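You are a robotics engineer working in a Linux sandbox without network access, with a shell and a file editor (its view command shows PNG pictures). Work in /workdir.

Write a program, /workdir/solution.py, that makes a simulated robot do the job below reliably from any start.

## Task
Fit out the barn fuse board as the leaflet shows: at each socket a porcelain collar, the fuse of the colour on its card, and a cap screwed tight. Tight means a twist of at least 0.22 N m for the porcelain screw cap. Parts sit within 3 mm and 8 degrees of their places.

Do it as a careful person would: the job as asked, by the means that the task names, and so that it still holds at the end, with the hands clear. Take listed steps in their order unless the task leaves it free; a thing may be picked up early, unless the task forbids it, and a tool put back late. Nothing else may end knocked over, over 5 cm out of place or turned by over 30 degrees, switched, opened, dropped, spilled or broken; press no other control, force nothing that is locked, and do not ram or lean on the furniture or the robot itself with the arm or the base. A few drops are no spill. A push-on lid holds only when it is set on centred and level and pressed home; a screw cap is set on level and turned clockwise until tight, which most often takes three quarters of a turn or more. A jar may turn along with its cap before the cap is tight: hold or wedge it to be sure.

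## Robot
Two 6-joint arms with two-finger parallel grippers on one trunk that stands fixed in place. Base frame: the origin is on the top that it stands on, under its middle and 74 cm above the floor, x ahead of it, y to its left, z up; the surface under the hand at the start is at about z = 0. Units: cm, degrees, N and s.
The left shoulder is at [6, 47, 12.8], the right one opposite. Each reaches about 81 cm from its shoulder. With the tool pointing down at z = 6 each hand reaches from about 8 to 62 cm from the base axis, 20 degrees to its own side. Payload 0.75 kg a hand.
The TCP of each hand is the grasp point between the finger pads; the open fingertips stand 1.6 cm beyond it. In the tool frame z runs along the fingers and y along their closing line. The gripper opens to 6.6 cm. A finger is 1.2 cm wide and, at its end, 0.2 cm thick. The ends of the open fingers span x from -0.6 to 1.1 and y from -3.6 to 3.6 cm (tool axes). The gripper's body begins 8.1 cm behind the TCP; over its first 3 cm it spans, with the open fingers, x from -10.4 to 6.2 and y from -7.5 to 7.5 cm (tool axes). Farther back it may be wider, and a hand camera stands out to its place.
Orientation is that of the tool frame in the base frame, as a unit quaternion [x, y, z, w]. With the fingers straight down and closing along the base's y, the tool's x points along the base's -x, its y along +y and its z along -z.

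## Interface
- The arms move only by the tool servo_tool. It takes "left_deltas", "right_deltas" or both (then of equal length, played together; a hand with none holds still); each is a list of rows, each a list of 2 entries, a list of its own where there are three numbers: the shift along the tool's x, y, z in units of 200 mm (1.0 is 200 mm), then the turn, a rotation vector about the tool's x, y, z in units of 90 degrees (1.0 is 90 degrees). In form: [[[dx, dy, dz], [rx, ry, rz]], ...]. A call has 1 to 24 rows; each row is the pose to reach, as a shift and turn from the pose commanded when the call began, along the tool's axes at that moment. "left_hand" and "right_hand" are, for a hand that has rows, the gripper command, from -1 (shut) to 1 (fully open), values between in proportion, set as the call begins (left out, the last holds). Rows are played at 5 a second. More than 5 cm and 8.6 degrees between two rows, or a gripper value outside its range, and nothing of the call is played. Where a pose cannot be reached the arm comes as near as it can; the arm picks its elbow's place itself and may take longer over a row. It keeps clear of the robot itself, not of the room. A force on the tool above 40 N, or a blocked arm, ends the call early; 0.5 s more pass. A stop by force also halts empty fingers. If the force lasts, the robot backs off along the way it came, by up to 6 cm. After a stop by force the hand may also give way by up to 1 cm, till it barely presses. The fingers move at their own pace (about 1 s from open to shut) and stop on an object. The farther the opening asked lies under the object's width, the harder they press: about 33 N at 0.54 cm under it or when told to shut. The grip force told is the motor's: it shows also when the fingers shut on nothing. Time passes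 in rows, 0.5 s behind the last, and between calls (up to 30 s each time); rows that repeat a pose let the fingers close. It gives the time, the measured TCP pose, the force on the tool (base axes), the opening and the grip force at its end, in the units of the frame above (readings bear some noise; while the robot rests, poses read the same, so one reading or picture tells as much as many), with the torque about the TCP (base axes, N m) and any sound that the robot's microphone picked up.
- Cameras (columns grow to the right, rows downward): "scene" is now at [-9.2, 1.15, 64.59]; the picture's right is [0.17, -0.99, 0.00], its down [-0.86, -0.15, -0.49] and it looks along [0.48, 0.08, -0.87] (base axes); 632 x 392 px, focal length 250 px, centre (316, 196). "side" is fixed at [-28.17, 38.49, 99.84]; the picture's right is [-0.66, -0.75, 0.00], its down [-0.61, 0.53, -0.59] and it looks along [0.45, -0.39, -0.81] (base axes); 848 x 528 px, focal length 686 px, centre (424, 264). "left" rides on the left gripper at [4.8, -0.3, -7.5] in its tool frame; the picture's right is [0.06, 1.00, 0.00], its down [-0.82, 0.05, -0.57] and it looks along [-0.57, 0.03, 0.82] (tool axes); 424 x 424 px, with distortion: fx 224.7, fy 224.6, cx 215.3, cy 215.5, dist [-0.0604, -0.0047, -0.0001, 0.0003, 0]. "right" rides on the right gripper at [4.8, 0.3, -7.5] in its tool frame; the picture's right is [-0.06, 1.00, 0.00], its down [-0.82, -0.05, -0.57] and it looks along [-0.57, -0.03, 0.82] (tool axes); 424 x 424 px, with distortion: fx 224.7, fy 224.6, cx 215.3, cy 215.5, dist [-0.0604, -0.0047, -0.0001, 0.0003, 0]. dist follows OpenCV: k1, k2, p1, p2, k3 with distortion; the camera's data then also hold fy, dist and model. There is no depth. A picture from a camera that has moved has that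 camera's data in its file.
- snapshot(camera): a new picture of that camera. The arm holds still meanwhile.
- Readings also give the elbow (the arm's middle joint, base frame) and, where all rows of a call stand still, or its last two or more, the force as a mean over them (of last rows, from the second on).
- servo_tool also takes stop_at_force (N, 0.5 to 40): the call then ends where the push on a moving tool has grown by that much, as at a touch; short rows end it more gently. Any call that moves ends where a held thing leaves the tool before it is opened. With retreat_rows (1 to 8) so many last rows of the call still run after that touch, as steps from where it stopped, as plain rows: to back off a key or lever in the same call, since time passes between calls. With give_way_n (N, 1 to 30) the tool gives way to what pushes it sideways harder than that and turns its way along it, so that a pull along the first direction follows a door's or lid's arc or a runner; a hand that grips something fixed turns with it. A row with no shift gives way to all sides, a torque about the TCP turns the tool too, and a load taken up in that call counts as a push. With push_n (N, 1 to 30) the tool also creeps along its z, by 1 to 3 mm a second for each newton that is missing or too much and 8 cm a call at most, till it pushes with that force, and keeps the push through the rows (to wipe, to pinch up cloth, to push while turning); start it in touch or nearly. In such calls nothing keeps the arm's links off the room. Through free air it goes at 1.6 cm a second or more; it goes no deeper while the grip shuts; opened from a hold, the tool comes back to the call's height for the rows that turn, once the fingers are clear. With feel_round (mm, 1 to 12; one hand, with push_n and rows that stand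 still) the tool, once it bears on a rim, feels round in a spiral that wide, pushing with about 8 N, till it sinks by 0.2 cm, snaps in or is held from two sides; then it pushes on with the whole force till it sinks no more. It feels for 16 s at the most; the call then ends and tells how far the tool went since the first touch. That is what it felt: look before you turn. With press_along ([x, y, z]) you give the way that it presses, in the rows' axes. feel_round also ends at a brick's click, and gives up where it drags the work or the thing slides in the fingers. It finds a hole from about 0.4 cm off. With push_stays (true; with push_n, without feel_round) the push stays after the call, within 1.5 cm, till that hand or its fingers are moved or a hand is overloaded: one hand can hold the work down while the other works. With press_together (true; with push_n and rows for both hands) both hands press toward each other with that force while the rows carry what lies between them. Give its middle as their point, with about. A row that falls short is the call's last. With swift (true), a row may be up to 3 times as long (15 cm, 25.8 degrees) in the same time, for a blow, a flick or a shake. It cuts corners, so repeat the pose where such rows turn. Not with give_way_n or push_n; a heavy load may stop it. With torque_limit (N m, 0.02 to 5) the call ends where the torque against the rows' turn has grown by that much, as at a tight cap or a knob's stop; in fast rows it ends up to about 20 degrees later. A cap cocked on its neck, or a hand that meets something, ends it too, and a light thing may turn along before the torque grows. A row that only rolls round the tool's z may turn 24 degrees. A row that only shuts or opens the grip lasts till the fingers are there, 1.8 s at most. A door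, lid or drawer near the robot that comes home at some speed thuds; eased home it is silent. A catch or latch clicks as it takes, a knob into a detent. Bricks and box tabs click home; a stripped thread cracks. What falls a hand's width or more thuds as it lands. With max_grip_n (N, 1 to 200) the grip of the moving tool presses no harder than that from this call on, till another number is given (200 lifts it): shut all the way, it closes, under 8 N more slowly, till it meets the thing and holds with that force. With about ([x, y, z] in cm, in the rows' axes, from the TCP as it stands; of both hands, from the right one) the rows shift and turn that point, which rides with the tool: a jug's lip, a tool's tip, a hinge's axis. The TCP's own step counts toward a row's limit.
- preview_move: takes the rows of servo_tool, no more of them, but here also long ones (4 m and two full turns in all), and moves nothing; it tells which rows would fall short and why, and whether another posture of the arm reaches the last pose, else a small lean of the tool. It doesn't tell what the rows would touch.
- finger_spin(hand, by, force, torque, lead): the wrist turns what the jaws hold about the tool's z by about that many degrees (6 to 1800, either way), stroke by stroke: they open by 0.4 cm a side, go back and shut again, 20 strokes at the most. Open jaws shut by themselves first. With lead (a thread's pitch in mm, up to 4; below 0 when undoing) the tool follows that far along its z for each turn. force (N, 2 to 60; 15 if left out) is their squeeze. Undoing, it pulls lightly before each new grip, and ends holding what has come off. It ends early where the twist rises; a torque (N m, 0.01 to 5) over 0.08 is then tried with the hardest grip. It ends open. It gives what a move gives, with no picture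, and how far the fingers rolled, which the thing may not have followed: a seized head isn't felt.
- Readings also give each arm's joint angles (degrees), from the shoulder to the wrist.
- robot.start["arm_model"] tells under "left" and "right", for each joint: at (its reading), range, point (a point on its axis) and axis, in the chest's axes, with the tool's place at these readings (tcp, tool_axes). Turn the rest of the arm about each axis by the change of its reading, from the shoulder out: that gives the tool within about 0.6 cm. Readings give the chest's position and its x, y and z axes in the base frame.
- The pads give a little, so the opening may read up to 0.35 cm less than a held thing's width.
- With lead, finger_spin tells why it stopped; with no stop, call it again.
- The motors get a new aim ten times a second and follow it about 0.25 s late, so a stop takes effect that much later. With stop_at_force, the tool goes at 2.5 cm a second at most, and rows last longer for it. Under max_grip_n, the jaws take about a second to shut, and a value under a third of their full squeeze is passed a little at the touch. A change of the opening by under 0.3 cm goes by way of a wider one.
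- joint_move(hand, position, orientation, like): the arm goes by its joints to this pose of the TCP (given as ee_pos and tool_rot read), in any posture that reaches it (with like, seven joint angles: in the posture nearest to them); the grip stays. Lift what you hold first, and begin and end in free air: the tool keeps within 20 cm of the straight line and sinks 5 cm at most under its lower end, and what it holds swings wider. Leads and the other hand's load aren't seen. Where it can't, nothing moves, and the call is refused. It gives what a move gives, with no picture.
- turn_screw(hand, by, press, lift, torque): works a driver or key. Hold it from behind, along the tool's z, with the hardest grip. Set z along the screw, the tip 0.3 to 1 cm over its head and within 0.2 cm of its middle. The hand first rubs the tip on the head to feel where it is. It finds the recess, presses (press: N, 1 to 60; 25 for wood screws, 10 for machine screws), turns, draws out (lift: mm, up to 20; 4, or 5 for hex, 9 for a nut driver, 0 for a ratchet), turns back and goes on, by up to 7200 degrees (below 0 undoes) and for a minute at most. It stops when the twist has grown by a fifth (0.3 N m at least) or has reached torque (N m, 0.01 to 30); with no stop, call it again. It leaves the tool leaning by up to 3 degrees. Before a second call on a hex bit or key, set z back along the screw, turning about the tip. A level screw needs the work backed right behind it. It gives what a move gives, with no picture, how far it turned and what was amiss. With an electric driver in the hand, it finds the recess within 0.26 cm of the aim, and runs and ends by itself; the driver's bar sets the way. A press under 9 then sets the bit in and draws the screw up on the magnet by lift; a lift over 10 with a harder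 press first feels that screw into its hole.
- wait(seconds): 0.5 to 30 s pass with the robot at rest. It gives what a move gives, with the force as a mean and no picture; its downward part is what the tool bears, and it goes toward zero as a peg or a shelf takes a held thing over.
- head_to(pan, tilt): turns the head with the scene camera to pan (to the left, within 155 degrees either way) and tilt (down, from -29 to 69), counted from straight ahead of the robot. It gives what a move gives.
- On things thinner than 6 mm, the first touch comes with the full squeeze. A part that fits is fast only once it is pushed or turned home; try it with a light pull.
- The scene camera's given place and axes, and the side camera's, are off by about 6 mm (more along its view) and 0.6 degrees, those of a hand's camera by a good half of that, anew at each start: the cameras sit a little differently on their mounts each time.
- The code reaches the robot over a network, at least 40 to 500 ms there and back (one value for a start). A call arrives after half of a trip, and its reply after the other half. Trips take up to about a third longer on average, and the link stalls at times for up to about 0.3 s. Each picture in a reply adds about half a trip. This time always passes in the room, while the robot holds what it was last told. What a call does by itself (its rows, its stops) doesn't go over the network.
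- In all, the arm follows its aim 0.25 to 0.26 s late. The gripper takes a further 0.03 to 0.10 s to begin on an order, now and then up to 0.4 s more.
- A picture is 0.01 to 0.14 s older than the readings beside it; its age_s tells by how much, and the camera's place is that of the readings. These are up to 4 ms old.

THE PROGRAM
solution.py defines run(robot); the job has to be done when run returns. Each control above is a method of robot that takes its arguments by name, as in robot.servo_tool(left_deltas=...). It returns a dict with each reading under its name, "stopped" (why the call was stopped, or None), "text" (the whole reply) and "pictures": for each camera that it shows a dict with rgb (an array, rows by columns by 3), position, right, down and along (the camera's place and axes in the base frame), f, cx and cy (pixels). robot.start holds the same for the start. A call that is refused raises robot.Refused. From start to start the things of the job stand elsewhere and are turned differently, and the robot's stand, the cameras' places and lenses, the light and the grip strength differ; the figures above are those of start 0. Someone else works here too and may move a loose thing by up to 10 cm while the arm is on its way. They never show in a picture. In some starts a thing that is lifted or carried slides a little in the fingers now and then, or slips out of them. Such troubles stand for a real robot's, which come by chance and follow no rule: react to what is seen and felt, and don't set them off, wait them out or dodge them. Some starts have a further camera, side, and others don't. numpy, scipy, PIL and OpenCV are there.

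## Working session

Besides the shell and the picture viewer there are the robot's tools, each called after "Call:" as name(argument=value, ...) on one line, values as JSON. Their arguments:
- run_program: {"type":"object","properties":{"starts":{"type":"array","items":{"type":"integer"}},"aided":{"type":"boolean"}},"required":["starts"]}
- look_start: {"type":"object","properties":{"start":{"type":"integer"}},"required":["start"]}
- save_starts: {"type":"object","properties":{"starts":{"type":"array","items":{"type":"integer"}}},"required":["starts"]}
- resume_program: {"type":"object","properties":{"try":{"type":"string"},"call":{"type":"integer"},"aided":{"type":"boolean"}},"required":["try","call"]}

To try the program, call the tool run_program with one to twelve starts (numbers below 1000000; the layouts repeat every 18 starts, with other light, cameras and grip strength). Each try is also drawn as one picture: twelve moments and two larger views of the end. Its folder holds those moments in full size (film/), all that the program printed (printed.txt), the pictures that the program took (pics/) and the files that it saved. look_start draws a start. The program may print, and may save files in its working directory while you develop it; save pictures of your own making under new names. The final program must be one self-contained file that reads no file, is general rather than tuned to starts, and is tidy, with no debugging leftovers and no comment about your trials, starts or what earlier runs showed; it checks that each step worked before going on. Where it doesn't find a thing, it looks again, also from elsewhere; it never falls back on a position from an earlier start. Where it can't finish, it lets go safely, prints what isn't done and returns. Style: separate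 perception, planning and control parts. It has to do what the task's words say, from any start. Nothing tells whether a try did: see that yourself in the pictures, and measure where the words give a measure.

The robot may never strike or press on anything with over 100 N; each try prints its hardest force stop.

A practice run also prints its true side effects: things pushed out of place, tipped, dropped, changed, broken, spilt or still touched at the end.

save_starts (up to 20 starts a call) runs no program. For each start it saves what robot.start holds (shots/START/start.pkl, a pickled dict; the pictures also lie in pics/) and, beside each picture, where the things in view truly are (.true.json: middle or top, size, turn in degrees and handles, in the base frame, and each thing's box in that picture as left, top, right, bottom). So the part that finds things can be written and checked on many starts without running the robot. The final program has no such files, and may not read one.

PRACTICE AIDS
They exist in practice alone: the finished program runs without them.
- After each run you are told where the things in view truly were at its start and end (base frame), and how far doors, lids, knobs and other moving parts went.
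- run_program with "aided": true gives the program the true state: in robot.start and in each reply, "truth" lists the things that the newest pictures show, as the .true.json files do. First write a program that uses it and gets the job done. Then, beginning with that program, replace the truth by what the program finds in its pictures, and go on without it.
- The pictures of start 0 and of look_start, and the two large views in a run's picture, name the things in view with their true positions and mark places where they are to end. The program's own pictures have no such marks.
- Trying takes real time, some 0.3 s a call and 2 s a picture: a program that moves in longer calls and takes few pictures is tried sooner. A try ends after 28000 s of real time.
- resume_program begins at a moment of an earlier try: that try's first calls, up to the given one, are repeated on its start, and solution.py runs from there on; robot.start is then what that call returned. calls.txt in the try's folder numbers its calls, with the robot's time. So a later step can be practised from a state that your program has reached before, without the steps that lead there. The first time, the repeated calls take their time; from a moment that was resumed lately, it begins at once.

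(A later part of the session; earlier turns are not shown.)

```bash
cd /workdir; cat src/c_perception.py
```

```text
# ---------------------------------------------------- perception: edge models

# An edge model holds points, their tangents, and the step in red, green and blue that the picture
# takes to the right of each tangent. Outlines run anticlockwise, so that step is the one outward.
Edges = namedtuple("Edges", "points tangents steps")
BRIGHTER = np.array([0.58, 0.58, 0.58])
OFF_BRASS = np.array([0.15, 0.45, 0.88])
ONTO_BRASS = np.array([0.81, 0.56, 0.15])
OFF_SKIRT = np.array([-1.1, 0.0, 1.1])
OFF_WOOD = np.array([-0.4, 0.9, 0.1])
OFF_COLOUR = {"green": np.array([0.85, -0.55, 0.1]), "blue": np.array([0.55, 0.3, -0.75]),
              "red": np.array([-0.55, 0.8, 0.1]), "yellow": np.array([-0.5, -0.1, 0.85]), None: BRIGHTER}


# Slants, from a part's axis, at which a line of it is seen.
FROM_ABOVE, FROM_BELOW, FROM_ANYWHERE = (0, 90 * DEG), (90 * DEG, np.pi), (0, np.pi)
ON_TOP, FROM_BESIDE = (0, 72 * DEG), (72 * DEG, 135 * DEG)


def part_lines(kind, colour):
    """A part's arcs (half that shows, height, radius, step, slants) and flanks (from, to, radius, step, slants)."""
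    if kind == "collar":
        return ([("far", 1.1, 2.344, -BRIGHTER, FROM_ABOVE), ("near", 1.1, 2.32, BRIGHTER, FROM_BELOW),
                 ("near", -0.05, 2.295, -BRIGHTER, FROM_ABOVE), ("far", 0, 2.344, BRIGHTER, FROM_BELOW),
                 ("near", 1.06, 1.728, BRIGHTER, ON_TOP), ("far", 0.8, 1.696, BRIGHTER, ON_TOP)],
                [(0.2, 0.9, 2.345, -BRIGHTER, FROM_ANYWHERE)])
    if kind == "cap":
        return ([("far", 3.485, 1.752, -BRIGHTER, FROM_ABOVE), ("near", 3.485, 1.752, BRIGHTER, FROM_BELOW),
                 ("near", 1.39, 1.77, -BRIGHTER, (0, 97 * DEG)), ("near", 1.39, 1.35, -OFF_SKIRT, (97 * DEG, 160 * DEG)),
                 ("near", 0.06, 1.35, OFF_SKIRT, (72 * DEG, 90 * DEG)), ("far", 0.06, 1.35, -OFF_SKIRT, FROM_BELOW),
                 ("all", 3.5, 0.479, BRIGHTER, ON_TOP)],
                [(1.6, 3.2, 1.76, -BRIGHTER, FROM_ANYWHERE), (0.15, 0.85, 1.35, OFF_SKIRT, FROM_BESIDE)])
    off_band = OFF_COLOUR[colour]
    return ([("near", 4.18, 1.09, -off_band, FROM_ANYWHERE), ("all", 4.84, 0.431, off_band, ON_TOP),
             ("near", 1.4, 1.085, off_band, ON_TOP), ("near", 1.46, 1.085, off_band, (72 * DEG, np.pi)),
             ("near", 0.97, 1.1, -BRIGHTER, ON_TOP), ("near", 0.55, 0.8, -BRIGHTER, (72 * DEG, 110 * DEG)),
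             ("near", 4.5, 1.08, BRIGHTER, FROM_BELOW)],
            [(1.6, 4.0, 1.11, off_band, FROM_ANYWHERE), (0.95, 1.3, 1.07, -BRIGHTER, FROM_BESIDE)])


def joined(pieces):
    return Edges(*(np.concatenate(column) for column in zip(*pieces)))


def line(start, end, count, step, inset=0.12):
    start, end = np.array(start, float), np.array(end, float)
    along = np.linspace(inset, 1 - inset, count)[:, None]
    return Edges(start + (end - start) * along, np.tile(unit(end - start), (count, 1)), np.tile(step, (count, 1)))


def arc(centre, radius, angles, step):
    outward = np.stack([np.cos(angles), np.sin(angles), 0 * angles], 1)
    return Edges(centre + radius * outward, np.cross(UP, outward), np.tile(step, (len(angles), 1)))


def rectangle(x0, x1, y0, y1, z, spacing, step):
    """The four sides, whose outward directions are -y, +x, +y and -x."""
    corners = np.array([(x0, y0, z), (x1, y0, z), (x1, y1, z), (x0, y1, z)])
    return [line(a, b, max(3, int(np.linalg.norm(b - a) / spacing)), step)
            for a, b in zip(corners, np.roll(corners, -1, 0))]


def faces(side, eye, by=0.0):
    return np.cross(side.tangents[0], UP) @ (eye - side.points[0]) > by


def visible_angles(half, eye, radius):
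    """Angles round a circle about the z axis: its near or far half as seen from the eye, or all."""
    towards = np.arctan2(eye[1], eye[0])
    near = np.arccos(min(1, radius / max(np.hypot(eye[0], eye[1]), 1e-6)))
    if half == "near":
        return towards + np.linspace(-0.88, 0.88, int(13 * near)) * near
    if half == "far":
        return towards + np.pi + np.linspace(-0.95, 0.95, 24) * (np.pi - near)
    if half == "flanks":
        return towards + np.array([near, -near] if near else [])
    return np.arange(16) * np.pi / 8


def part_edges(kind, colour, eye):
    def slant_at(z):
        return angle_between(eye - UP * z, UP)

    arcs, flanks = part_lines(kind, colour)
    pieces = [arc(UP * z, radius, visible_angles(half, eye, radius), step)
              for half, z, radius, step, (least, most) in arcs if least <= slant_at(z) <= most]
    for low, high, radius, step, (least, most) in flanks:
        if least <= slant_at(low) <= most:
            count = int(2 + (high - low) * 4 * np.sin(slant_at(high)))
            for angle, (z0, z1) in zip(visible_angles("flanks", eye, radius), ((low, high), (high, low))):
                x, y = radius * np.cos(angle), radius * np.sin(angle)
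                pieces.append(line((x, y, z0), (x, y, z1), count, step, 0))
    return joined(pieces)


def board_edges(eye, colours, bare, spacing=0.45):
    """Cards and socket bases, and the brass necks of the sockets that are still bare."""
    pieces = []
    for socket, (y, card) in enumerate(zip(SOCKET_Y, CARD_Y)):
        for middle, half, step in ((card, CARD_HALF, -BRIGHTER),
                                   (card + PATCH_Y, PATCH_HALF, OFF_COLOUR[colours[socket]])):
            pieces += rectangle(CARD_X - half[0], CARD_X + half[0], middle - half[1], middle + half[1],
                                PLATE_TOP, spacing, step)
        for side in rectangle(*BASE_X, y - BASE_HALF_Y, y + BASE_HALF_Y, BASE_TOP, spacing, -BRIGHTER):
            if not faces(side, eye, -0.5):
                pieces.append(side)
        if socket in bare:
            for half, z, radius, step in (("far", NECK_TOP, NECK_RADIUS, OFF_BRASS),
                                          ("near", BASE_TOP, NECK_RADIUS, OFF_BRASS),
                                          ("near", NECK_TOP, NECK_BORE, ONTO_BRASS)):
                pieces.append(arc((0, y, z), radius, visible_angles(half, eye - (0, y, 0), radius + 0.5), step))
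    return joined(pieces)


def leaflet_edges():
    slope, half = rot_y(LEAFLET_LEAN) @ UP * LEAFLET_LENGTH * 0.7, np.array([0, LEAFLET_WIDTH / 2, 0])
    return joined([line(half, -half, 24, -BRIGHTER, 0.03), line(-half, slope - half, 12, -BRIGHTER, 0.03),
                   line(slope + half, half, 12, -BRIGHTER, 0.03)])


def block_edges(eye):
    x, y = BLOCK_HALF
    low, high = (rectangle(-x, x, -y, y, z, 0.7, OFF_WOOD) for z in (0, BLOCK_TOP))
    return joined([foot if faces(foot, eye) else top for foot, top in zip(low, high)])


# One finger's outline as its hand's camera sees it, in the tool frame with the gripper shut.
FINGER_OUTLINE = [((-0.162, -0.009, 1.519), (-2.507, 0.647, -5), 24, 0.06),
                  ((0.845, -0.009, 1.522), (-0.162, -0.009, 1.519), 5, 0.25),
                  ((1.623, 1.988, -2.5), (0.845, 0.111, 1.522), 20, 0.06)]


def finger_edges(opening):
    pieces, out, mirror = [], np.array([0, opening / 2, 0]), np.array([1, -1, 1])
    for start, end, count, inset in FINGER_OUTLINE:
        pieces.append(line(start + out, end + out, count, BRIGHTER, inset))
        pieces.append(line((end + out) * mirror, (start + out) * mirror, count, BRIGHTER, inset))
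    return joined(pieces)


# ------------------------------------------------ perception: fitting to pictures

# Of a fit's edge points, count lie on an edge of the picture: support of those that show, and share of them all.
Fit = namedtuple("Fit", "place count support share information")
FITTED_SUPPORT = {"collar": 0.62, "fuse": 0.52, "cap": 0.65}    # from which a part counts as seen on its socket


def camera_pose(picture):
    axes = np.stack([picture["right"], picture["down"], picture["along"]], 1)
    left, _, right = np.linalg.svd(axes)
    return pose(picture["position"], left @ right)


class View:
    """A picture and the pose of the camera that took it."""

    def __init__(self, picture, place):
        self.image = picture["rgb"].astype(np.float32)
        self.focal = np.array([picture["f"], picture.get("fy", picture["f"])])
        self.centre = np.array([picture["cx"], picture["cy"]]) - 0.5
        self.distortion = np.array(picture.get("dist", np.zeros(5)))
        self.place = place
        self.clear = np.zeros(self.image.shape[:2], np.uint8)
        self.clear[4:-4, 4:-4] = 1

    @property
    def eye(self):
        return self.place[:3, 3]

    def project(self, points):
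        local = (points - self.eye) @ self.place[:3, :3]
        flat = np.clip(local[..., :2] / np.maximum(local[..., 2:], 1e-3), -4, 4)
        squared = np.minimum((flat ** 2).sum(-1, keepdims=True), 3.0)
        k1, k2 = self.distortion[:2]
        return flat * (1 + k1 * squared + k2 * squared ** 2) * self.focal + self.centre

    def cells(self, pixels):
        height, width = self.clear.shape
        rounded = np.rint(pixels).astype(int)
        return np.clip(rounded[..., 1], 0, height - 1), np.clip(rounded[..., 0], 0, width - 1)

    def shows(self, points):
        return self.clear[self.cells(self.project(points))] > 0

    def mask_out(self, points, margin=3):
        """Ignore the part of the picture that these points span."""
        hull = cv2.convexHull(np.rint(self.project(points)).astype(np.int32))
        cv2.fillConvexPoly(self.clear, hull, 0)
        cv2.polylines(self.clear, [hull], True, 0, 2 * margin)

    def hidden(self, points, solids):
        """Which points lie behind one of the solids."""
        rays = points[:, None] + unit(self.eye - points)[:, None] * (0.3 * 1.16 ** np.arange(24))[:, None]
        before = np.linalg.norm(rays - points[:, None], axis=2) < np.linalg.norm(self.eye - points, axis=1)[:, None]
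        return ((distance_to(solids, rays) < -0.03) & before).any(1)

    def sample(self, pixels):
        flat = pixels.reshape(-1, pixels.shape[-2], 2).astype(np.float32)
        values = cv2.remap(self.image, flat[..., 0], flat[..., 1], cv2.INTER_LINEAR, borderMode=cv2.BORDER_REPLICATE)
        return values.reshape(*pixels.shape[:-1], 3)

    def outline(self, points, tangents):
        """Pixels of edge points, and the edges' normals there."""
        pixels = self.project(points)
        along = unit(self.project(points + 0.01 * tangents) - pixels)
        return pixels, np.stack([-along[..., 1], along[..., 0]], -1)

    def colour_at(self, points):
        """The name of the colour that most of these points show, or None."""
        hue, saturation, _ = cv2.cvtColor(self.sample(self.project(points)[None]) / 255, cv2.COLOR_RGB2HSV)[0].T
        votes = {name: np.sum((np.abs(wrapped((hue - value) * DEG)) < 26 * DEG) * (saturation > 0.35) * saturation ** 2)
                 for name, value in HUES.items()}
        best = max(votes, key=votes.get)
        return best if votes[best] > 0.05 * len(points) else None


def sweep(view, edges, places, blur):
    """How well, from -1 to 1, the picture agrees with the edge model at each of many poses."""
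    smooth = cv2.GaussianBlur(view.image, (0, 0), blur)
    slopes = np.stack(np.gradient(smooth, axis=(0, 1))[::-1], 2) * blur
    scores = []
    for chunk in np.array_split(places, 1 + len(places) * len(edges.points) // 100000):
        turns = chunk[:, :3, :3].transpose(0, 2, 1)
        pixels, normals = view.outline(edges.points @ turns + chunk[:, None, :3, 3], edges.tangents @ turns)
        cells = view.cells(pixels)
        slope = np.einsum("knac,nc,kna->kn", slopes[cells], edges.steps, normals)
        seen = view.clear[cells]
        scores.append((seen * slope / (np.abs(slope) + 10)).sum(1) / np.maximum(seen.sum(1), 0.5 * seen.shape[1]))
    return np.concatenate(scores)


def nearest_edges(view, pixels, normals, steps, reach):
    """Offset along each normal of the strongest nearby edge, and its strength."""
    offsets = np.arange(-reach - 1.5, reach + 1.51, 0.5)
    probes = pixels[:, None] + offsets[:, None] * normals[:, None]
    sideways = (normals[:, ::-1] * [1, -1])[:, None]
    profile = np.einsum("nkc,nc->nk", sum(view.sample(probes + k * sideways) for k in (-1, 0, 1)) / 3, steps)
    slope = profile[:, 2:] - profile[:, :-2]
    before, here, after, offsets = slope[:, :-2], slope[:, 1:-1], slope[:, 2:], offsets[2:-2]
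    peaks = np.where((here >= after) & (here > before), here, 0)
    best = np.arange(len(pixels)), (peaks * np.exp(-0.5 * (offsets / reach) ** 2)).argmax(1)
    bend = np.minimum(before[best] - 2 * here[best] + after[best], -1e-6)
    return offsets[best[1]] + np.clip(0.25 * (before[best] - after[best]) / bend, -0.5, 0.5), peaks[best]


def fit_edges(view, edges_for, start, pivot, doubt, expected=None, solids=(), reaches=(5, 3, 2, 2)):
    """Refine a pose so that its edge model lies on the picture's edges.

    The pose is drawn towards the expected one; doubt is the covariance of the step about the pivot.
    """
    expected = start if expected is None else expected
    place, prior = start, np.linalg.inv(doubt)
    for reach in reaches:
        edges = edges_for(carry(inverse(place), view.eye))
        points = carry(place, edges.points)
        seen = view.shows(points)
        seen[seen] = ~view.hidden(points[seen], solids)
        if seen.sum() < 12:
            return Fit(place, 0, 0.0, 0.0, np.zeros((6, 6)))
        pixels, normals = view.outline(points[seen], edges.tangents[seen] @ place[:3, :3].T)
        offsets, strength = nearest_edges(view, pixels, normals, edges.steps[seen], reach)
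        targets = pixels + offsets[:, None] * normals
        for _ in range(3):
            points = carry(place, edges.points[seen])
            pixels = view.project(points)
            miss = ((targets - pixels) * normals).sum(1)
            slide = np.stack([((view.project(points + 1e-3 * axis) - pixels) * normals).sum(1) * 1e3
                              for axis in np.eye(3)], 1)
            jacobian = np.hstack([slide, np.cross(points - pivot, slide)])
            weights = np.clip(strength / 8 - 0.5, 0, 1) / (1 + (3 * miss / reach) ** 2) * min(1, 40 / len(miss)) / 0.25
            information = jacobian.T @ (weights[:, None] * jacobian)
            pull = jacobian.T @ (weights * miss) + prior @ step_between(place, expected, pivot)
            place = nudged(place, np.linalg.solve(information + prior, pull), pivot)
    good = (np.abs(miss) < 1.2) & (strength > 7)
    return Fit(place, good.sum(), good.mean(), good.sum() / len(seen), information)


def doubt_of(shift, turn, axes=np.eye(3)):
    """Covariance of a step, from standard deviations along and about the given axes."""
    frame = np.kron(np.eye(2), axes)
    return frame @ np.diag(np.r_[np.ones(3) * shift, np.ones(3) * turn] ** 2) @ frame.T


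def poses_on_bench(spots):
    """Upright poses for rows of x, y and heading."""
    places = np.tile(np.eye(4), (len(spots), 1, 1))
    places[:, :3, :3] = Rotation.from_rotvec(spots[:, 2:] * UP).as_matrix()
    places[:, :2, 3] = spots[:, :2]
    return places


def best_on_bench(view, edges, middle, reach, step, blur):
< truncated lines 295-332 >
...t_y(slant) @ UP * np.linalg.norm(towards[alike], axis=1).mean()
        scores[alike] = sweep(view, part_edges(kind, colour, eye), places[alike], blur)
    while len(found) < most and scores.max(initial=0) > 0.12:
        best = scores.argmax()
        lying = abs(axes[best, 2]) < 0.9
        fit = fit_edges(view, lambda eye: part_edges(kind, colour, eye), places[best], middles[best],
                        doubt_of((1, 1, 0.12), np.array([0.4, 0.4, 12 if lying else 0.4]) * DEG), solids=solids,
                        reaches=(2 * blur + 1, 3, 2, 2) if lying else (2 * blur + 1, 2, 2))
        found.append((scores[best] * fit.support, fit))
        scores[(np.linalg.norm((middles - middles[best])[:, :2], axis=1) < 2.0) & (axes @ axes[best] > 0.6)] = 0
    return sorted(found, key=lambda entry: -entry[0])


def standing_parts(view, kind, colour, spots, solids, blur, most):
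    middles = np.c_[spots, np.full(len(spots), HEIGHT[kind] / 2)]
    return likely_parts(view, kind, colour, middles, np.tile(UP, (len(spots), 1)), solids, blur, most)


def fallen_parts(view, kind, colour, spots, solids):
    """Fits of a part that has come to rest in any way over one of the spots, on the bench or on a solid."""
    floors = np.zeros(len(spots))
    for level in (PLATE_TOP, BLOCK_TOP, BASE_TOP, CAP_HOME + HEIGHT["cap"]):
        floors[distance_to(solids, np.c_[spots, np.full(len(spots), level - 0.1)]) < 0] = level
    ways = [Part(kind, place) for place in resting_poses(kind, (0, 0), 20 * DEG)]
    middles = np.concatenate([np.c_[spots, floors] + way.middle for way in ways])
    axes = np.repeat([way.axis for way in ways], len(spots), 0)
    free = view.shows(middles) & (distance_to(solids, middles) > 0.3)
    for _, flat in likely_parts(view, kind, colour, middles[free], axes[free], solids, 1.5, 8):
        leaning = fit_edges(view, lambda eye: part_edges(kind, colour, eye), flat.place, Part(kind, flat.place).middle,
                            doubt_of((1, 1, 0.5), 12 * DEG), solids=solids, reaches=(7, 5, 3, 2, 2))
        yield leaning if leaning.share > max(0.75, flat.share + 0.15) else flat


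def is_part(view, fit, colour, support):
    return fit.support > support and fit.count >= 25 and (not colour or fuse_colour(view, fit.place) == colour)


def fit_part(view, part, pivot, doubt, steps, solids=()):
    """Fit a part about its expected pose; if that gives little support, from the best of the steps away from it."""
    def edges_for(eye):
        return part_edges(part.kind, part.colour, eye)

    fit = fit_edges(view, edges_for, part.place, pivot, doubt, solids=solids, reaches=(7, 4, 3, 2, 2))
    if fit.support < 0.7:
        places = np.array([nudged(part.place, step, pivot) for step in steps])
        start = places[sweep(view, edges_for(carry(inverse(part.place), view.eye)), places, 2.5).argmax()]
        other = fit_edges(view, edges_for, start, pivot, doubt, solids=solids, reaches=(7, 4, 3, 2, 2))
        fit = other if other.support > fit.support + 0.05 else fit
    return spun_like(fit.place, part.place) if is_part(view, fit, part.colour, 0.5) else None


def fit_on_socket(view, part, socket, heights, solids):
    """The pose of a part that sits on the socket's axis at about one of the heights, or None."""
    fits = [fit_edges(view, lambda eye: part_edges(part.kind, part.colour, eye), socket @ pose(UP * height),
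                      carry(socket, UP * (height + 0.8 * HEIGHT[part.kind])), doubt_of((0.12, 0.12, 0.15), DEG),
                      solids=solids, reaches=(4, 3, 2, 2)) for height in heights]
    fit = max(fits, key=lambda fit: fit.support)
    return fit.place if fit.support > FITTED_SUPPORT[part.kind] and fit.count >= 22 else None


def finger_fit(picture, mount, opening):
    """The tool's pose as its own camera sees the fingers; the camera is put at its stated mount."""
    view, edges = View(picture, mount), finger_edges(opening)
    places = np.array([pose(offset) for offset in grid(*[span(0.9, 0.15)] * 3)])
    start = places[sweep(view, edges, places, 2.5).argmax()]
    return fit_edges(view, lambda eye: edges, start, view.eye, doubt_of(1.0, 0.3 * DEG), pose(), reaches=(6, 4, 3, 2))


def mask_hand(view, tool, opening):
    """Ignore what the fingers and their carriages cover."""
    for sign in (1, -1):
        for piece in ([(0.9, 0, 1.55), (-0.2, 0, 1.55), (-2.5, 0.6, -5), (1.7, 2.1, -2.5), (0, 4, -5)],
                      [(1.7, 0.4, -2.7), (1.7, 6, -2.7), (-2.5, 0.6, -5), (-2.5, 8, -5), (-4, 0.6, -8), (0, 6, -7)]):
            view.mask_out(carry(tool, (np.array(piece) + (0, opening / 2, 0)) * (1, sign, 1)))


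def mask_part(view, part, margin=3):
    angles = np.arange(24) * np.pi / 12
    rims = [arc(UP * z, RADIUS[part.kind], angles, BRIGHTER).points for z in (0, HEIGHT[part.kind])]
    view.mask_out(carry(part.place, np.concatenate(rims)), margin)


def mask_lines(view, points):
    for pixel, distance in zip(view.project(points), np.linalg.norm(points - view.eye, axis=1)):
        cv2.circle(view.clear, np.rint(pixel).astype(int).tolist(), int(1 + 0.2 * view.focal[0] / distance), 0, -1)


# ------------------------------------------------- perception: what is on the bench

# The score from which a part in a wide view counts as found.
SURE_SCORE = {"cap": 0.55, "collar": 0.45, "green": 0.1, "blue": 0.18, "red": 0.38, "yellow": 0.45}


class Bench:
    """All that is known of the things on the bench."""

    def __init__(self, board, colours, leaflet, block):
        self.board, self.colours, self.leaflet, self.block = board, colours, leaflet, block
        self.loose = []
        self.fitted = [{} for _ in SOCKETS]
        self.tight = set()

    def socket(self, index, height=0.0):
        return self.board @ pose((0, SOCKET_Y[index], height))

    def bare(self):
        return [index for index in SOCKETS if not self.fitted[index]]

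    def sort_for(self, kind, socket):
        return self.colours[socket] if kind == "fuse" else kind

    def wanted(self):
        return Counter(self.sort_for(kind, socket) for socket in SOCKETS for kind in KINDS
                       if kind not in self.fitted[socket])

    def lacks(self, sort):
        """Whether fewer loose parts of this sort are known than are still wanted."""
        return sum(part.sort == sort for part in self.loose) < self.wanted()[sort]

    def fixed_solids(self, but_part=None, but_socket=None):
        sockets = [index for index in SOCKETS if index != but_socket]
        solids = robot_solids() + board_solids(self.board, sockets)
        solids += [part.solid() for index in sockets for part in self.fitted[index].values() if part is not but_part]
        if self.leaflet is not None:
            solids.append(leaflet_solid(self.leaflet))
        if self.block is not None:
            solids.append(block_solid(self.block))
        return solids

    def solids(self, but_part=None, but_socket=None):
        return self.fixed_solids(but_part, but_socket) + [part.solid() for part in self.loose if part is not but_part]


def find_board(view):
    """The board's pose and its cards' colours in a picture of the whole bench, or None."""
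    middle = np.array([35.0, 0, 0])
    board, score = find_fixture(view, board_edges(view.eye - middle, [None] * 4, (), 1.3), middle, (22, 20, 32 * DEG))
    colours = card_colours(view, board)
    return (board, colours) if score > 0.4 and None not in colours else None


def align_on_board(view, bench):
    """Shift a wide view's camera so that it sees the board where it is known to be."""
    middle = np.r_[bench.board[:2, 3], np.arctan2(bench.board[1, 0], bench.board[0, 0])]
    edges = board_edges(carry(inverse(bench.board), view.eye), bench.colours, (), 1.3)
    board, score = find_fixture(view, edges, middle, (4, 4, 0))
    if score > 0.35:
        view.place = bench.board @ inverse(board) @ view.place


def find_leaflet(view, board):
    foot, score = find_fixture(view, leaflet_edges(), board[:3, 3] * (1, 1, 0) + (22, 0, 0), (18, 26, 32 * DEG))
    return foot if score > 0.45 else None


def find_block(view, board):
    middle = board[:3, 3] * (1, 1, 0) + (-13, 8, 0)
    place, score = find_fixture(view, block_edges(view.eye - middle), middle, (12, 22, 32 * DEG))
    return place if score > 0.3 else None


def small_features(view, channel):
    """What stands out of a picture's channel in patches no wider than a fuse."""
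    size = int(3.5 * view.focal[0] / (view.eye[2] - 4)) | 1
    smooth = cv2.GaussianBlur(channel, (0, 0), size / 25)
    return cv2.morphologyEx(smooth, cv2.MORPH_TOPHAT, np.ones((size, size), np.uint8)) * view.clear


def fuse_scores(view, colour, places):
    """How much each pose looks like a fuse of this colour, by its white top and its coloured band and dot."""
    hue, saturation, value = cv2.split(cv2.cvtColor(view.image / 255, cv2.COLOR_RGB2HSV))
    likeness = np.clip(2 - np.abs(wrapped((hue - HUES[colour]) * DEG)) / (18 * DEG), 0, 1)
    tint = np.minimum(small_features(view, likeness * saturation ** 2 * np.minimum(value / 0.15, 1)) / 0.45, 1)
    white = np.minimum(small_features(view, np.log(view.image.min(2) + 40)) / 0.6, 1)
    around = arc(0, 1, np.arange(12) * np.pi / 6, UP).points
    band = np.concatenate([around * RADIUS["fuse"] + UP * z for z in (1.7, 2.6, 3.5)])
    likely = np.max([tint[view.cells(view.project(places[:, :3, 3] + places[:, :3, 2] * z))] for z in (3, 5)], 0) > 0.1
    turns, feet = places[likely, :3, :3].transpose(0, 2, 1), places[likely, None, :3, 3]

    def share(channel, points, normals):
        points = points @ turns + feet
        weights = np.maximum((unit(view.eye - points) * (normals @ turns)).sum(-1), 0)
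        return (weights * channel[view.cells(view.project(points))]).sum(1), weights.sum(1) + 1e-6

    coloured = np.add(share(tint, band, np.tile(around, (3, 1))), share(tint, [UP * HEIGHT["fuse"]], [1.5 * UP]))
    top = share(white, around * 0.85 + UP * 4.7, unit(around + 2 * UP))
    scores = np.zeros(len(places))
    scores[likely] = coloured[0] / coloured[1] * top[0] / top[1]
    return scores


def in_front_of(view, top, solids):
    """Whether the line of sight through a part's top goes on into a solid, which may pass for the part."""
    beyond = top + unit(top - view.eye) * np.arange(0, 6, 0.4)[:, None]
    return bool((distance_to(solids, beyond[beyond[:, 2] > PLATE_TOP + 0.7]) < 0).any())


def against_bench(view, part, board):
    """Whether the part is seen with the bench behind it, and not the room."""
    top = part.middle + UP * HEIGHT[part.kind] / 2
    x, y, _ = carry(inverse(board), view.eye + (top - view.eye) * view.eye[2] / (view.eye[2] - top[2]))
    return x < BENCH_BACK - 2 and abs(y) < BENCH_HALF_WIDTH - 2


def find_loose_parts(view, bench):
    """What may be parts on the bench in a wide view, as (sureness, part); from a sureness of 1 a part is taken as found."""
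    solids, found = bench.fixed_solids(), []
    spots = grid(np.arange(-14, 72, 0.35), span(64, 0.35))
    spots = spots[view.shows(np.c_[spots, np.full(len(spots), 2.0)])]
    spots = spots[distance_to(solids, np.c_[spots, np.ones(len(spots))]) > 0.3]
    for kind in ("cap", "collar"):
        for score, fit in standing_parts(view, kind, None, spots, solids, 1.0, 8):
            top = carry(fit.place, UP * HEIGHT[kind])
            if not view.hidden(top[None], solids)[0] and not in_front_of(view, top, solids):
                found.append((score / SURE_SCORE[kind], Part(kind, fit.place)))
                if score > SURE_SCORE[kind]:
                    spots = spots[np.linalg.norm(spots - fit.place[:2, 3], axis=1) > RADIUS[kind] + 0.5]
    for y in CARD_Y:
        view.mask_out(carry(bench.board, grid((-1.3, 1.3), (-1, 1), [0]) + (CARD_X, y + PATCH_Y, PLATE_TOP)), 1)
    places = poses_on_bench(np.c_[spots, np.zeros(len(spots))])
    for colour in HUES:
        scores = fuse_scores(view, colour, places)
        for _ in range(3 if len(spots) else 0):
            fuse = Part("fuse", places[scores.argmax()], colour)
            if not view.hidden(carry(fuse.place, [UP * 4.5]), solids)[0]:
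                found.append((scores.max() / SURE_SCORE[colour], fuse))
            scores[np.linalg.norm(spots - fuse.place[:2, 3], axis=1) < 4] = 0
    return [(sureness * (1 if against_bench(view, part, bench.board) else 0.4), part) for sureness, part in found]


def surest_parts(found, wanted):
    """The parts to believe in among sightings, and whether all that are wanted were found for sure."""
    parts, lacking, sure = [], Counter(wanted), True
    for sureness, part in sorted(found, key=lambda entry: -entry[0]):
        apart = all(np.linalg.norm((part.middle - other.middle)[:2]) > 0.8 * (RADIUS[part.kind] + RADIUS[other.kind]) + 0.4
                    for other in parts)
        if apart and sureness > (0.5 if lacking[part.sort] > 0 else 1.4 if part.kind != "fuse" else 3.0):
            parts.append(part)
            sure &= sureness >= 1
            lacking[part.sort] -= 1
    return parts, sure and not +lacking


def find_standing(view, bench, part, reach):
    """The pose of a part that stands within reach of where it was thought to, or None."""
    spots, solids = part.place[:2, 3] + grid(*[span(reach, 0.18)] * 2), bench.solids(but_part=part)
    spots = spots[distance_to(solids, np.c_[spots, np.full(len(spots), 0.5)]) > 0]
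    fits = [fit for _, fit in standing_parts(view, part.kind, part.colour, spots, solids, 2.0, 3)]
    return next((fit.place for fit in fits if is_part(view, fit, part.colour, 0.55)), None)


def find_stray(view, bench, part, reach, share):
    """The pose of a part that rests in any way within reach of where it was thought to be, or None.

    At least that share of its outline must be seen, apart from the lines of the board and of the fitted parts.
    """
    solids = bench.solids(but_part=part)
    for socket in SOCKETS:
        if part.kind not in bench.fitted[socket] and np.linalg.norm(bench.socket(socket)[:2, 3] - part.middle[:2]) < reach:
            place = fit_on_socket(view, part, bench.socket(socket), [SEAT[part.kind]], solids)
            if place is not None:
                return place
    eye = carry(inverse(bench.board), view.eye)
    mask_lines(view, carry(bench.board, board_edges(eye, bench.colours, bench.bare(), 0.15).points))
    for other in itertools.chain(*(parts.values() for parts in bench.fitted)):
        eye = carry(inverse(other.place), view.eye)
        mask_lines(view, carry(other.place, part_edges(other.kind, other.colour, eye).points))
    spots = part.middle[:2] + grid(*[span(reach, 0.45)] * 2)
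    for other in bench.loose:
        if other is not part:
            spots = spots[np.linalg.norm(spots - other.middle[:2], axis=1) > RADIUS[other.kind] + 0.9]
    fits = sorted(fallen_parts(view, part.kind, part.colour, spots, solids), key=lambda fit: -fit.share)
    return next((fit.place for fit in fits if fit.share > share and is_part(view, fit, part.colour, 0.6)), None)
```

```bash
cd /workdir; sed -n 288,336p src/c_perception.py; cat src/d_calibration.py
```

```text
    places = np.tile(np.eye(4), (len(spots), 1, 1))
    places[:, :3, :3] = Rotation.from_rotvec(spots[:, 2:] * UP).as_matrix()
    places[:, :2, 3] = spots[:, :2]
    return places


def best_on_bench(view, edges, middle, reach, step, blur):
    """The best of a grid of upright poses about middle (x, y, heading), and its score."""
    spots = middle + grid(*(span(r, s) for r, s in zip(reach, step)))
    scores = sweep(view, edges, poses_on_bench(spots), blur)
    return spots[scores.argmax()], scores.max()


def find_fixture(view, edges, middle, reach):
    """Pose and score of a large thing on the bench, searched coarsely and then finely."""
    spot, _ = best_on_bench(view, edges, middle, reach, (0.8, 0.8, 4 * DEG), 2.0)
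    spot, score = best_on_bench(view, edges, spot, (1, 1, 4 * DEG), (0.2, 0.2, DEG), 1.0)
    return poses_on_bench(spot[None])[0], score


def card_colours(view, board):
    patch = grid(span(0.6, 0.3), span(0.4, 0.4), [0])
    return [view.colour_at(carry(board, patch + (CARD_X, y + PATCH_Y, PLATE_TOP))) for y in CARD_Y]


def fuse_colour(view, place):
    eye = carry(inverse(place), view.eye)
    facing = np.arctan2(eye[1], eye[0]) + span(0.6, 0.3)
    points = [arc(UP * z, RADIUS["fuse"], facing, BRIGHTER).points for z in (2.0, 2.7, 3.4)]
    points.append(grid(span(0.15, 0.15), span(0.15, 0.15), [HEIGHT["fuse"]]))
    return view.colour_at(carry(place, np.concatenate(points)))


def likely_parts(view, kind, colour, middles, axes, solids, blur, most):
    """The best fits of a part near the given middles and axes, as (score, fit), best first."""
    towards = view.eye - middles
    along = (towards * axes).sum(1)
    across = towards - along[:, None] * axes
    places = np.tile(np.eye(4), (len(middles), 1, 1))
    places[:, :3] = np.stack([unit(across), np.cross(axes, unit(across)), axes, middles - axes * HEIGHT[kind] / 2], -1)
    slants = np.rint(np.arctan2(np.linalg.norm(across, axis=1), along) / (8 * DEG)).clip(1, 21) * 8 * DEG
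    scores, found = np.zeros(len(middles)), []
    for slant in np.unique(slants):
        alike = slants == slant
        eye = UP * HEIGHT[kind] / 2 + rot_y(slant) @ UP * np.linalg.norm(towards[alike], axis=1).mean()
        scores[alike] = sweep(view, part_edges(kind, colour, eye), places[alike], blur)
    while len(found) < most and scores.max(initial=0) > 0.12:
        best = scores.argmax()
        lying = abs(axes[best, 2]) < 0.9


# --------------------------------------------------------------- calibration

class Calibration:
    """Learns from the hand cameras how far each arm is off its readings, and where the board is.

    The state is the board's x, y and heading, then for each arm six joint offsets, the sag of two
    wrist joints, and the step from the tool's stated pose on its camera to the true one.
    """

    ARM_DOUBT = np.r_[np.array([2, 1.5, 1.5, 4, 2, 4, 0.4, 0.4]) * DEG, [0.4] * 3, [0.3 * DEG] * 3]
    ARM_GUESS = np.r_[np.zeros(6), -0.35 * DEG, -0.25 * DEG, np.zeros(6)]
    UNMODELLED = doubt_of(0.05, 0.2 * DEG)

    def __init__(self, mounts):
        self.mounts = mounts
        self.guess = np.r_[np.zeros(3), self.ARM_GUESS, self.ARM_GUESS]
        self.doubt = np.r_[2.0, 2.0, 3 * DEG, self.ARM_DOUBT, self.ARM_DOUBT]
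        self.state = self.guess.copy()
        self.sightings = []

    def expect_board(self, board):
        self.guess[:3] = self.state[:3] = *board[:2, 3], np.arctan2(board[1, 0], board[0, 0])

    def indices(self, side):
        return 3 + len(self.ARM_GUESS) * SIDES.index(side) + np.arange(len(self.ARM_GUESS))

    def arm_state(self, side, state):
        return (self.state if state is None else state)[self.indices(side)]

    def board(self, state=None):
        x, y, heading = (self.state if state is None else state)[:3]
        return pose((x, y, 0), rot_z(heading))

    def offsets(self, side, q, state=None):
        own, links = self.arm_state(side, state), chain(side, q)
        lever = links.axes[3:5] @ np.cross(UP, links.tool[:3, 2])
        return own[:6] + np.r_[0, 0, 0, own[6:8] * lever, 0]

    def tool(self, side, q, state=None):
        return chain(side, q + self.offsets(side, q, state)).tool

    def joints(self, side, tool):
        """The readings at which the tool truly has this pose, or None if it is out of reach."""
        q = joints_for(side, tool)
        if q is None:
            return None
        q = q - self.offsets(side, q)
        return q if np.all(q > JOINT_LOW) and np.all(q < JOINT_HIGH) else None

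    def mount(self, side, state=None):
        stated = self.mounts[side]
        return inverse(nudged(pose(), self.arm_state(side, state)[8:], stated[:3, 3])) @ stated

    def camera(self, side, q, state=None):
        return self.tool(side, q, state) @ self.mount(side, state)

    def saw_fingers(self, side, fit):
        step = step_between(pose(), fit.place, self.mounts[side][:3, 3])
        noise = np.linalg.inv(fit.information + np.eye(6)) + doubt_of(0.03, 0.3 * DEG)
        self.add(side, lambda state: self.arm_state(side, state)[8:] - step, noise)

    def saw_board(self, side, q, view, fit, pivot):
        seen = inverse(view.place) @ fit.place
        in_board = carry(inverse(fit.place), pivot)

        def miss(state):
            board = self.board(state)
            return step_between(board, self.camera(side, q, state) @ seen, carry(board, in_board))

        self.add(side, miss, np.linalg.inv(fit.information + np.eye(6)) + self.UNMODELLED)

    def add(self, side, miss, noise):
        self.sightings.append({"miss": miss, "weight": np.linalg.inv(noise), "columns": np.r_[:3, self.indices(side)]})
        early = len(self.sightings) <= 30
        for _ in range(2):
            for sighting in self.sightings if early else self.sightings[-1:]:
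                self.linearise(sighting)
            self.solve()

    def linearise(self, sighting):
        value = sighting["miss"](self.state)
        slope = np.zeros((len(value), len(self.state)))
        for column in sighting["columns"]:
            slope[:, column] = (sighting["miss"](self.state + 1e-5 * np.eye(len(self.state))[column]) - value) * 1e5
        sighting.update(slope=slope, constant=value - slope @ self.state)

    def solve(self):
        for robust in (False, True, True):
            information, pull = np.diag(self.doubt ** -2.0), self.guess * self.doubt ** -2.0
            for sighting in self.sightings:
                slope, constant, weight = sighting["slope"], sighting["constant"], sighting["weight"]
                if robust:
                    miss = constant + slope @ self.state
                    weight = weight / (1 + miss @ weight @ miss / 25)
                information += slope.T @ weight @ slope
                pull -= slope.T @ weight @ constant
            self.state = np.linalg.solve(information, pull)
```

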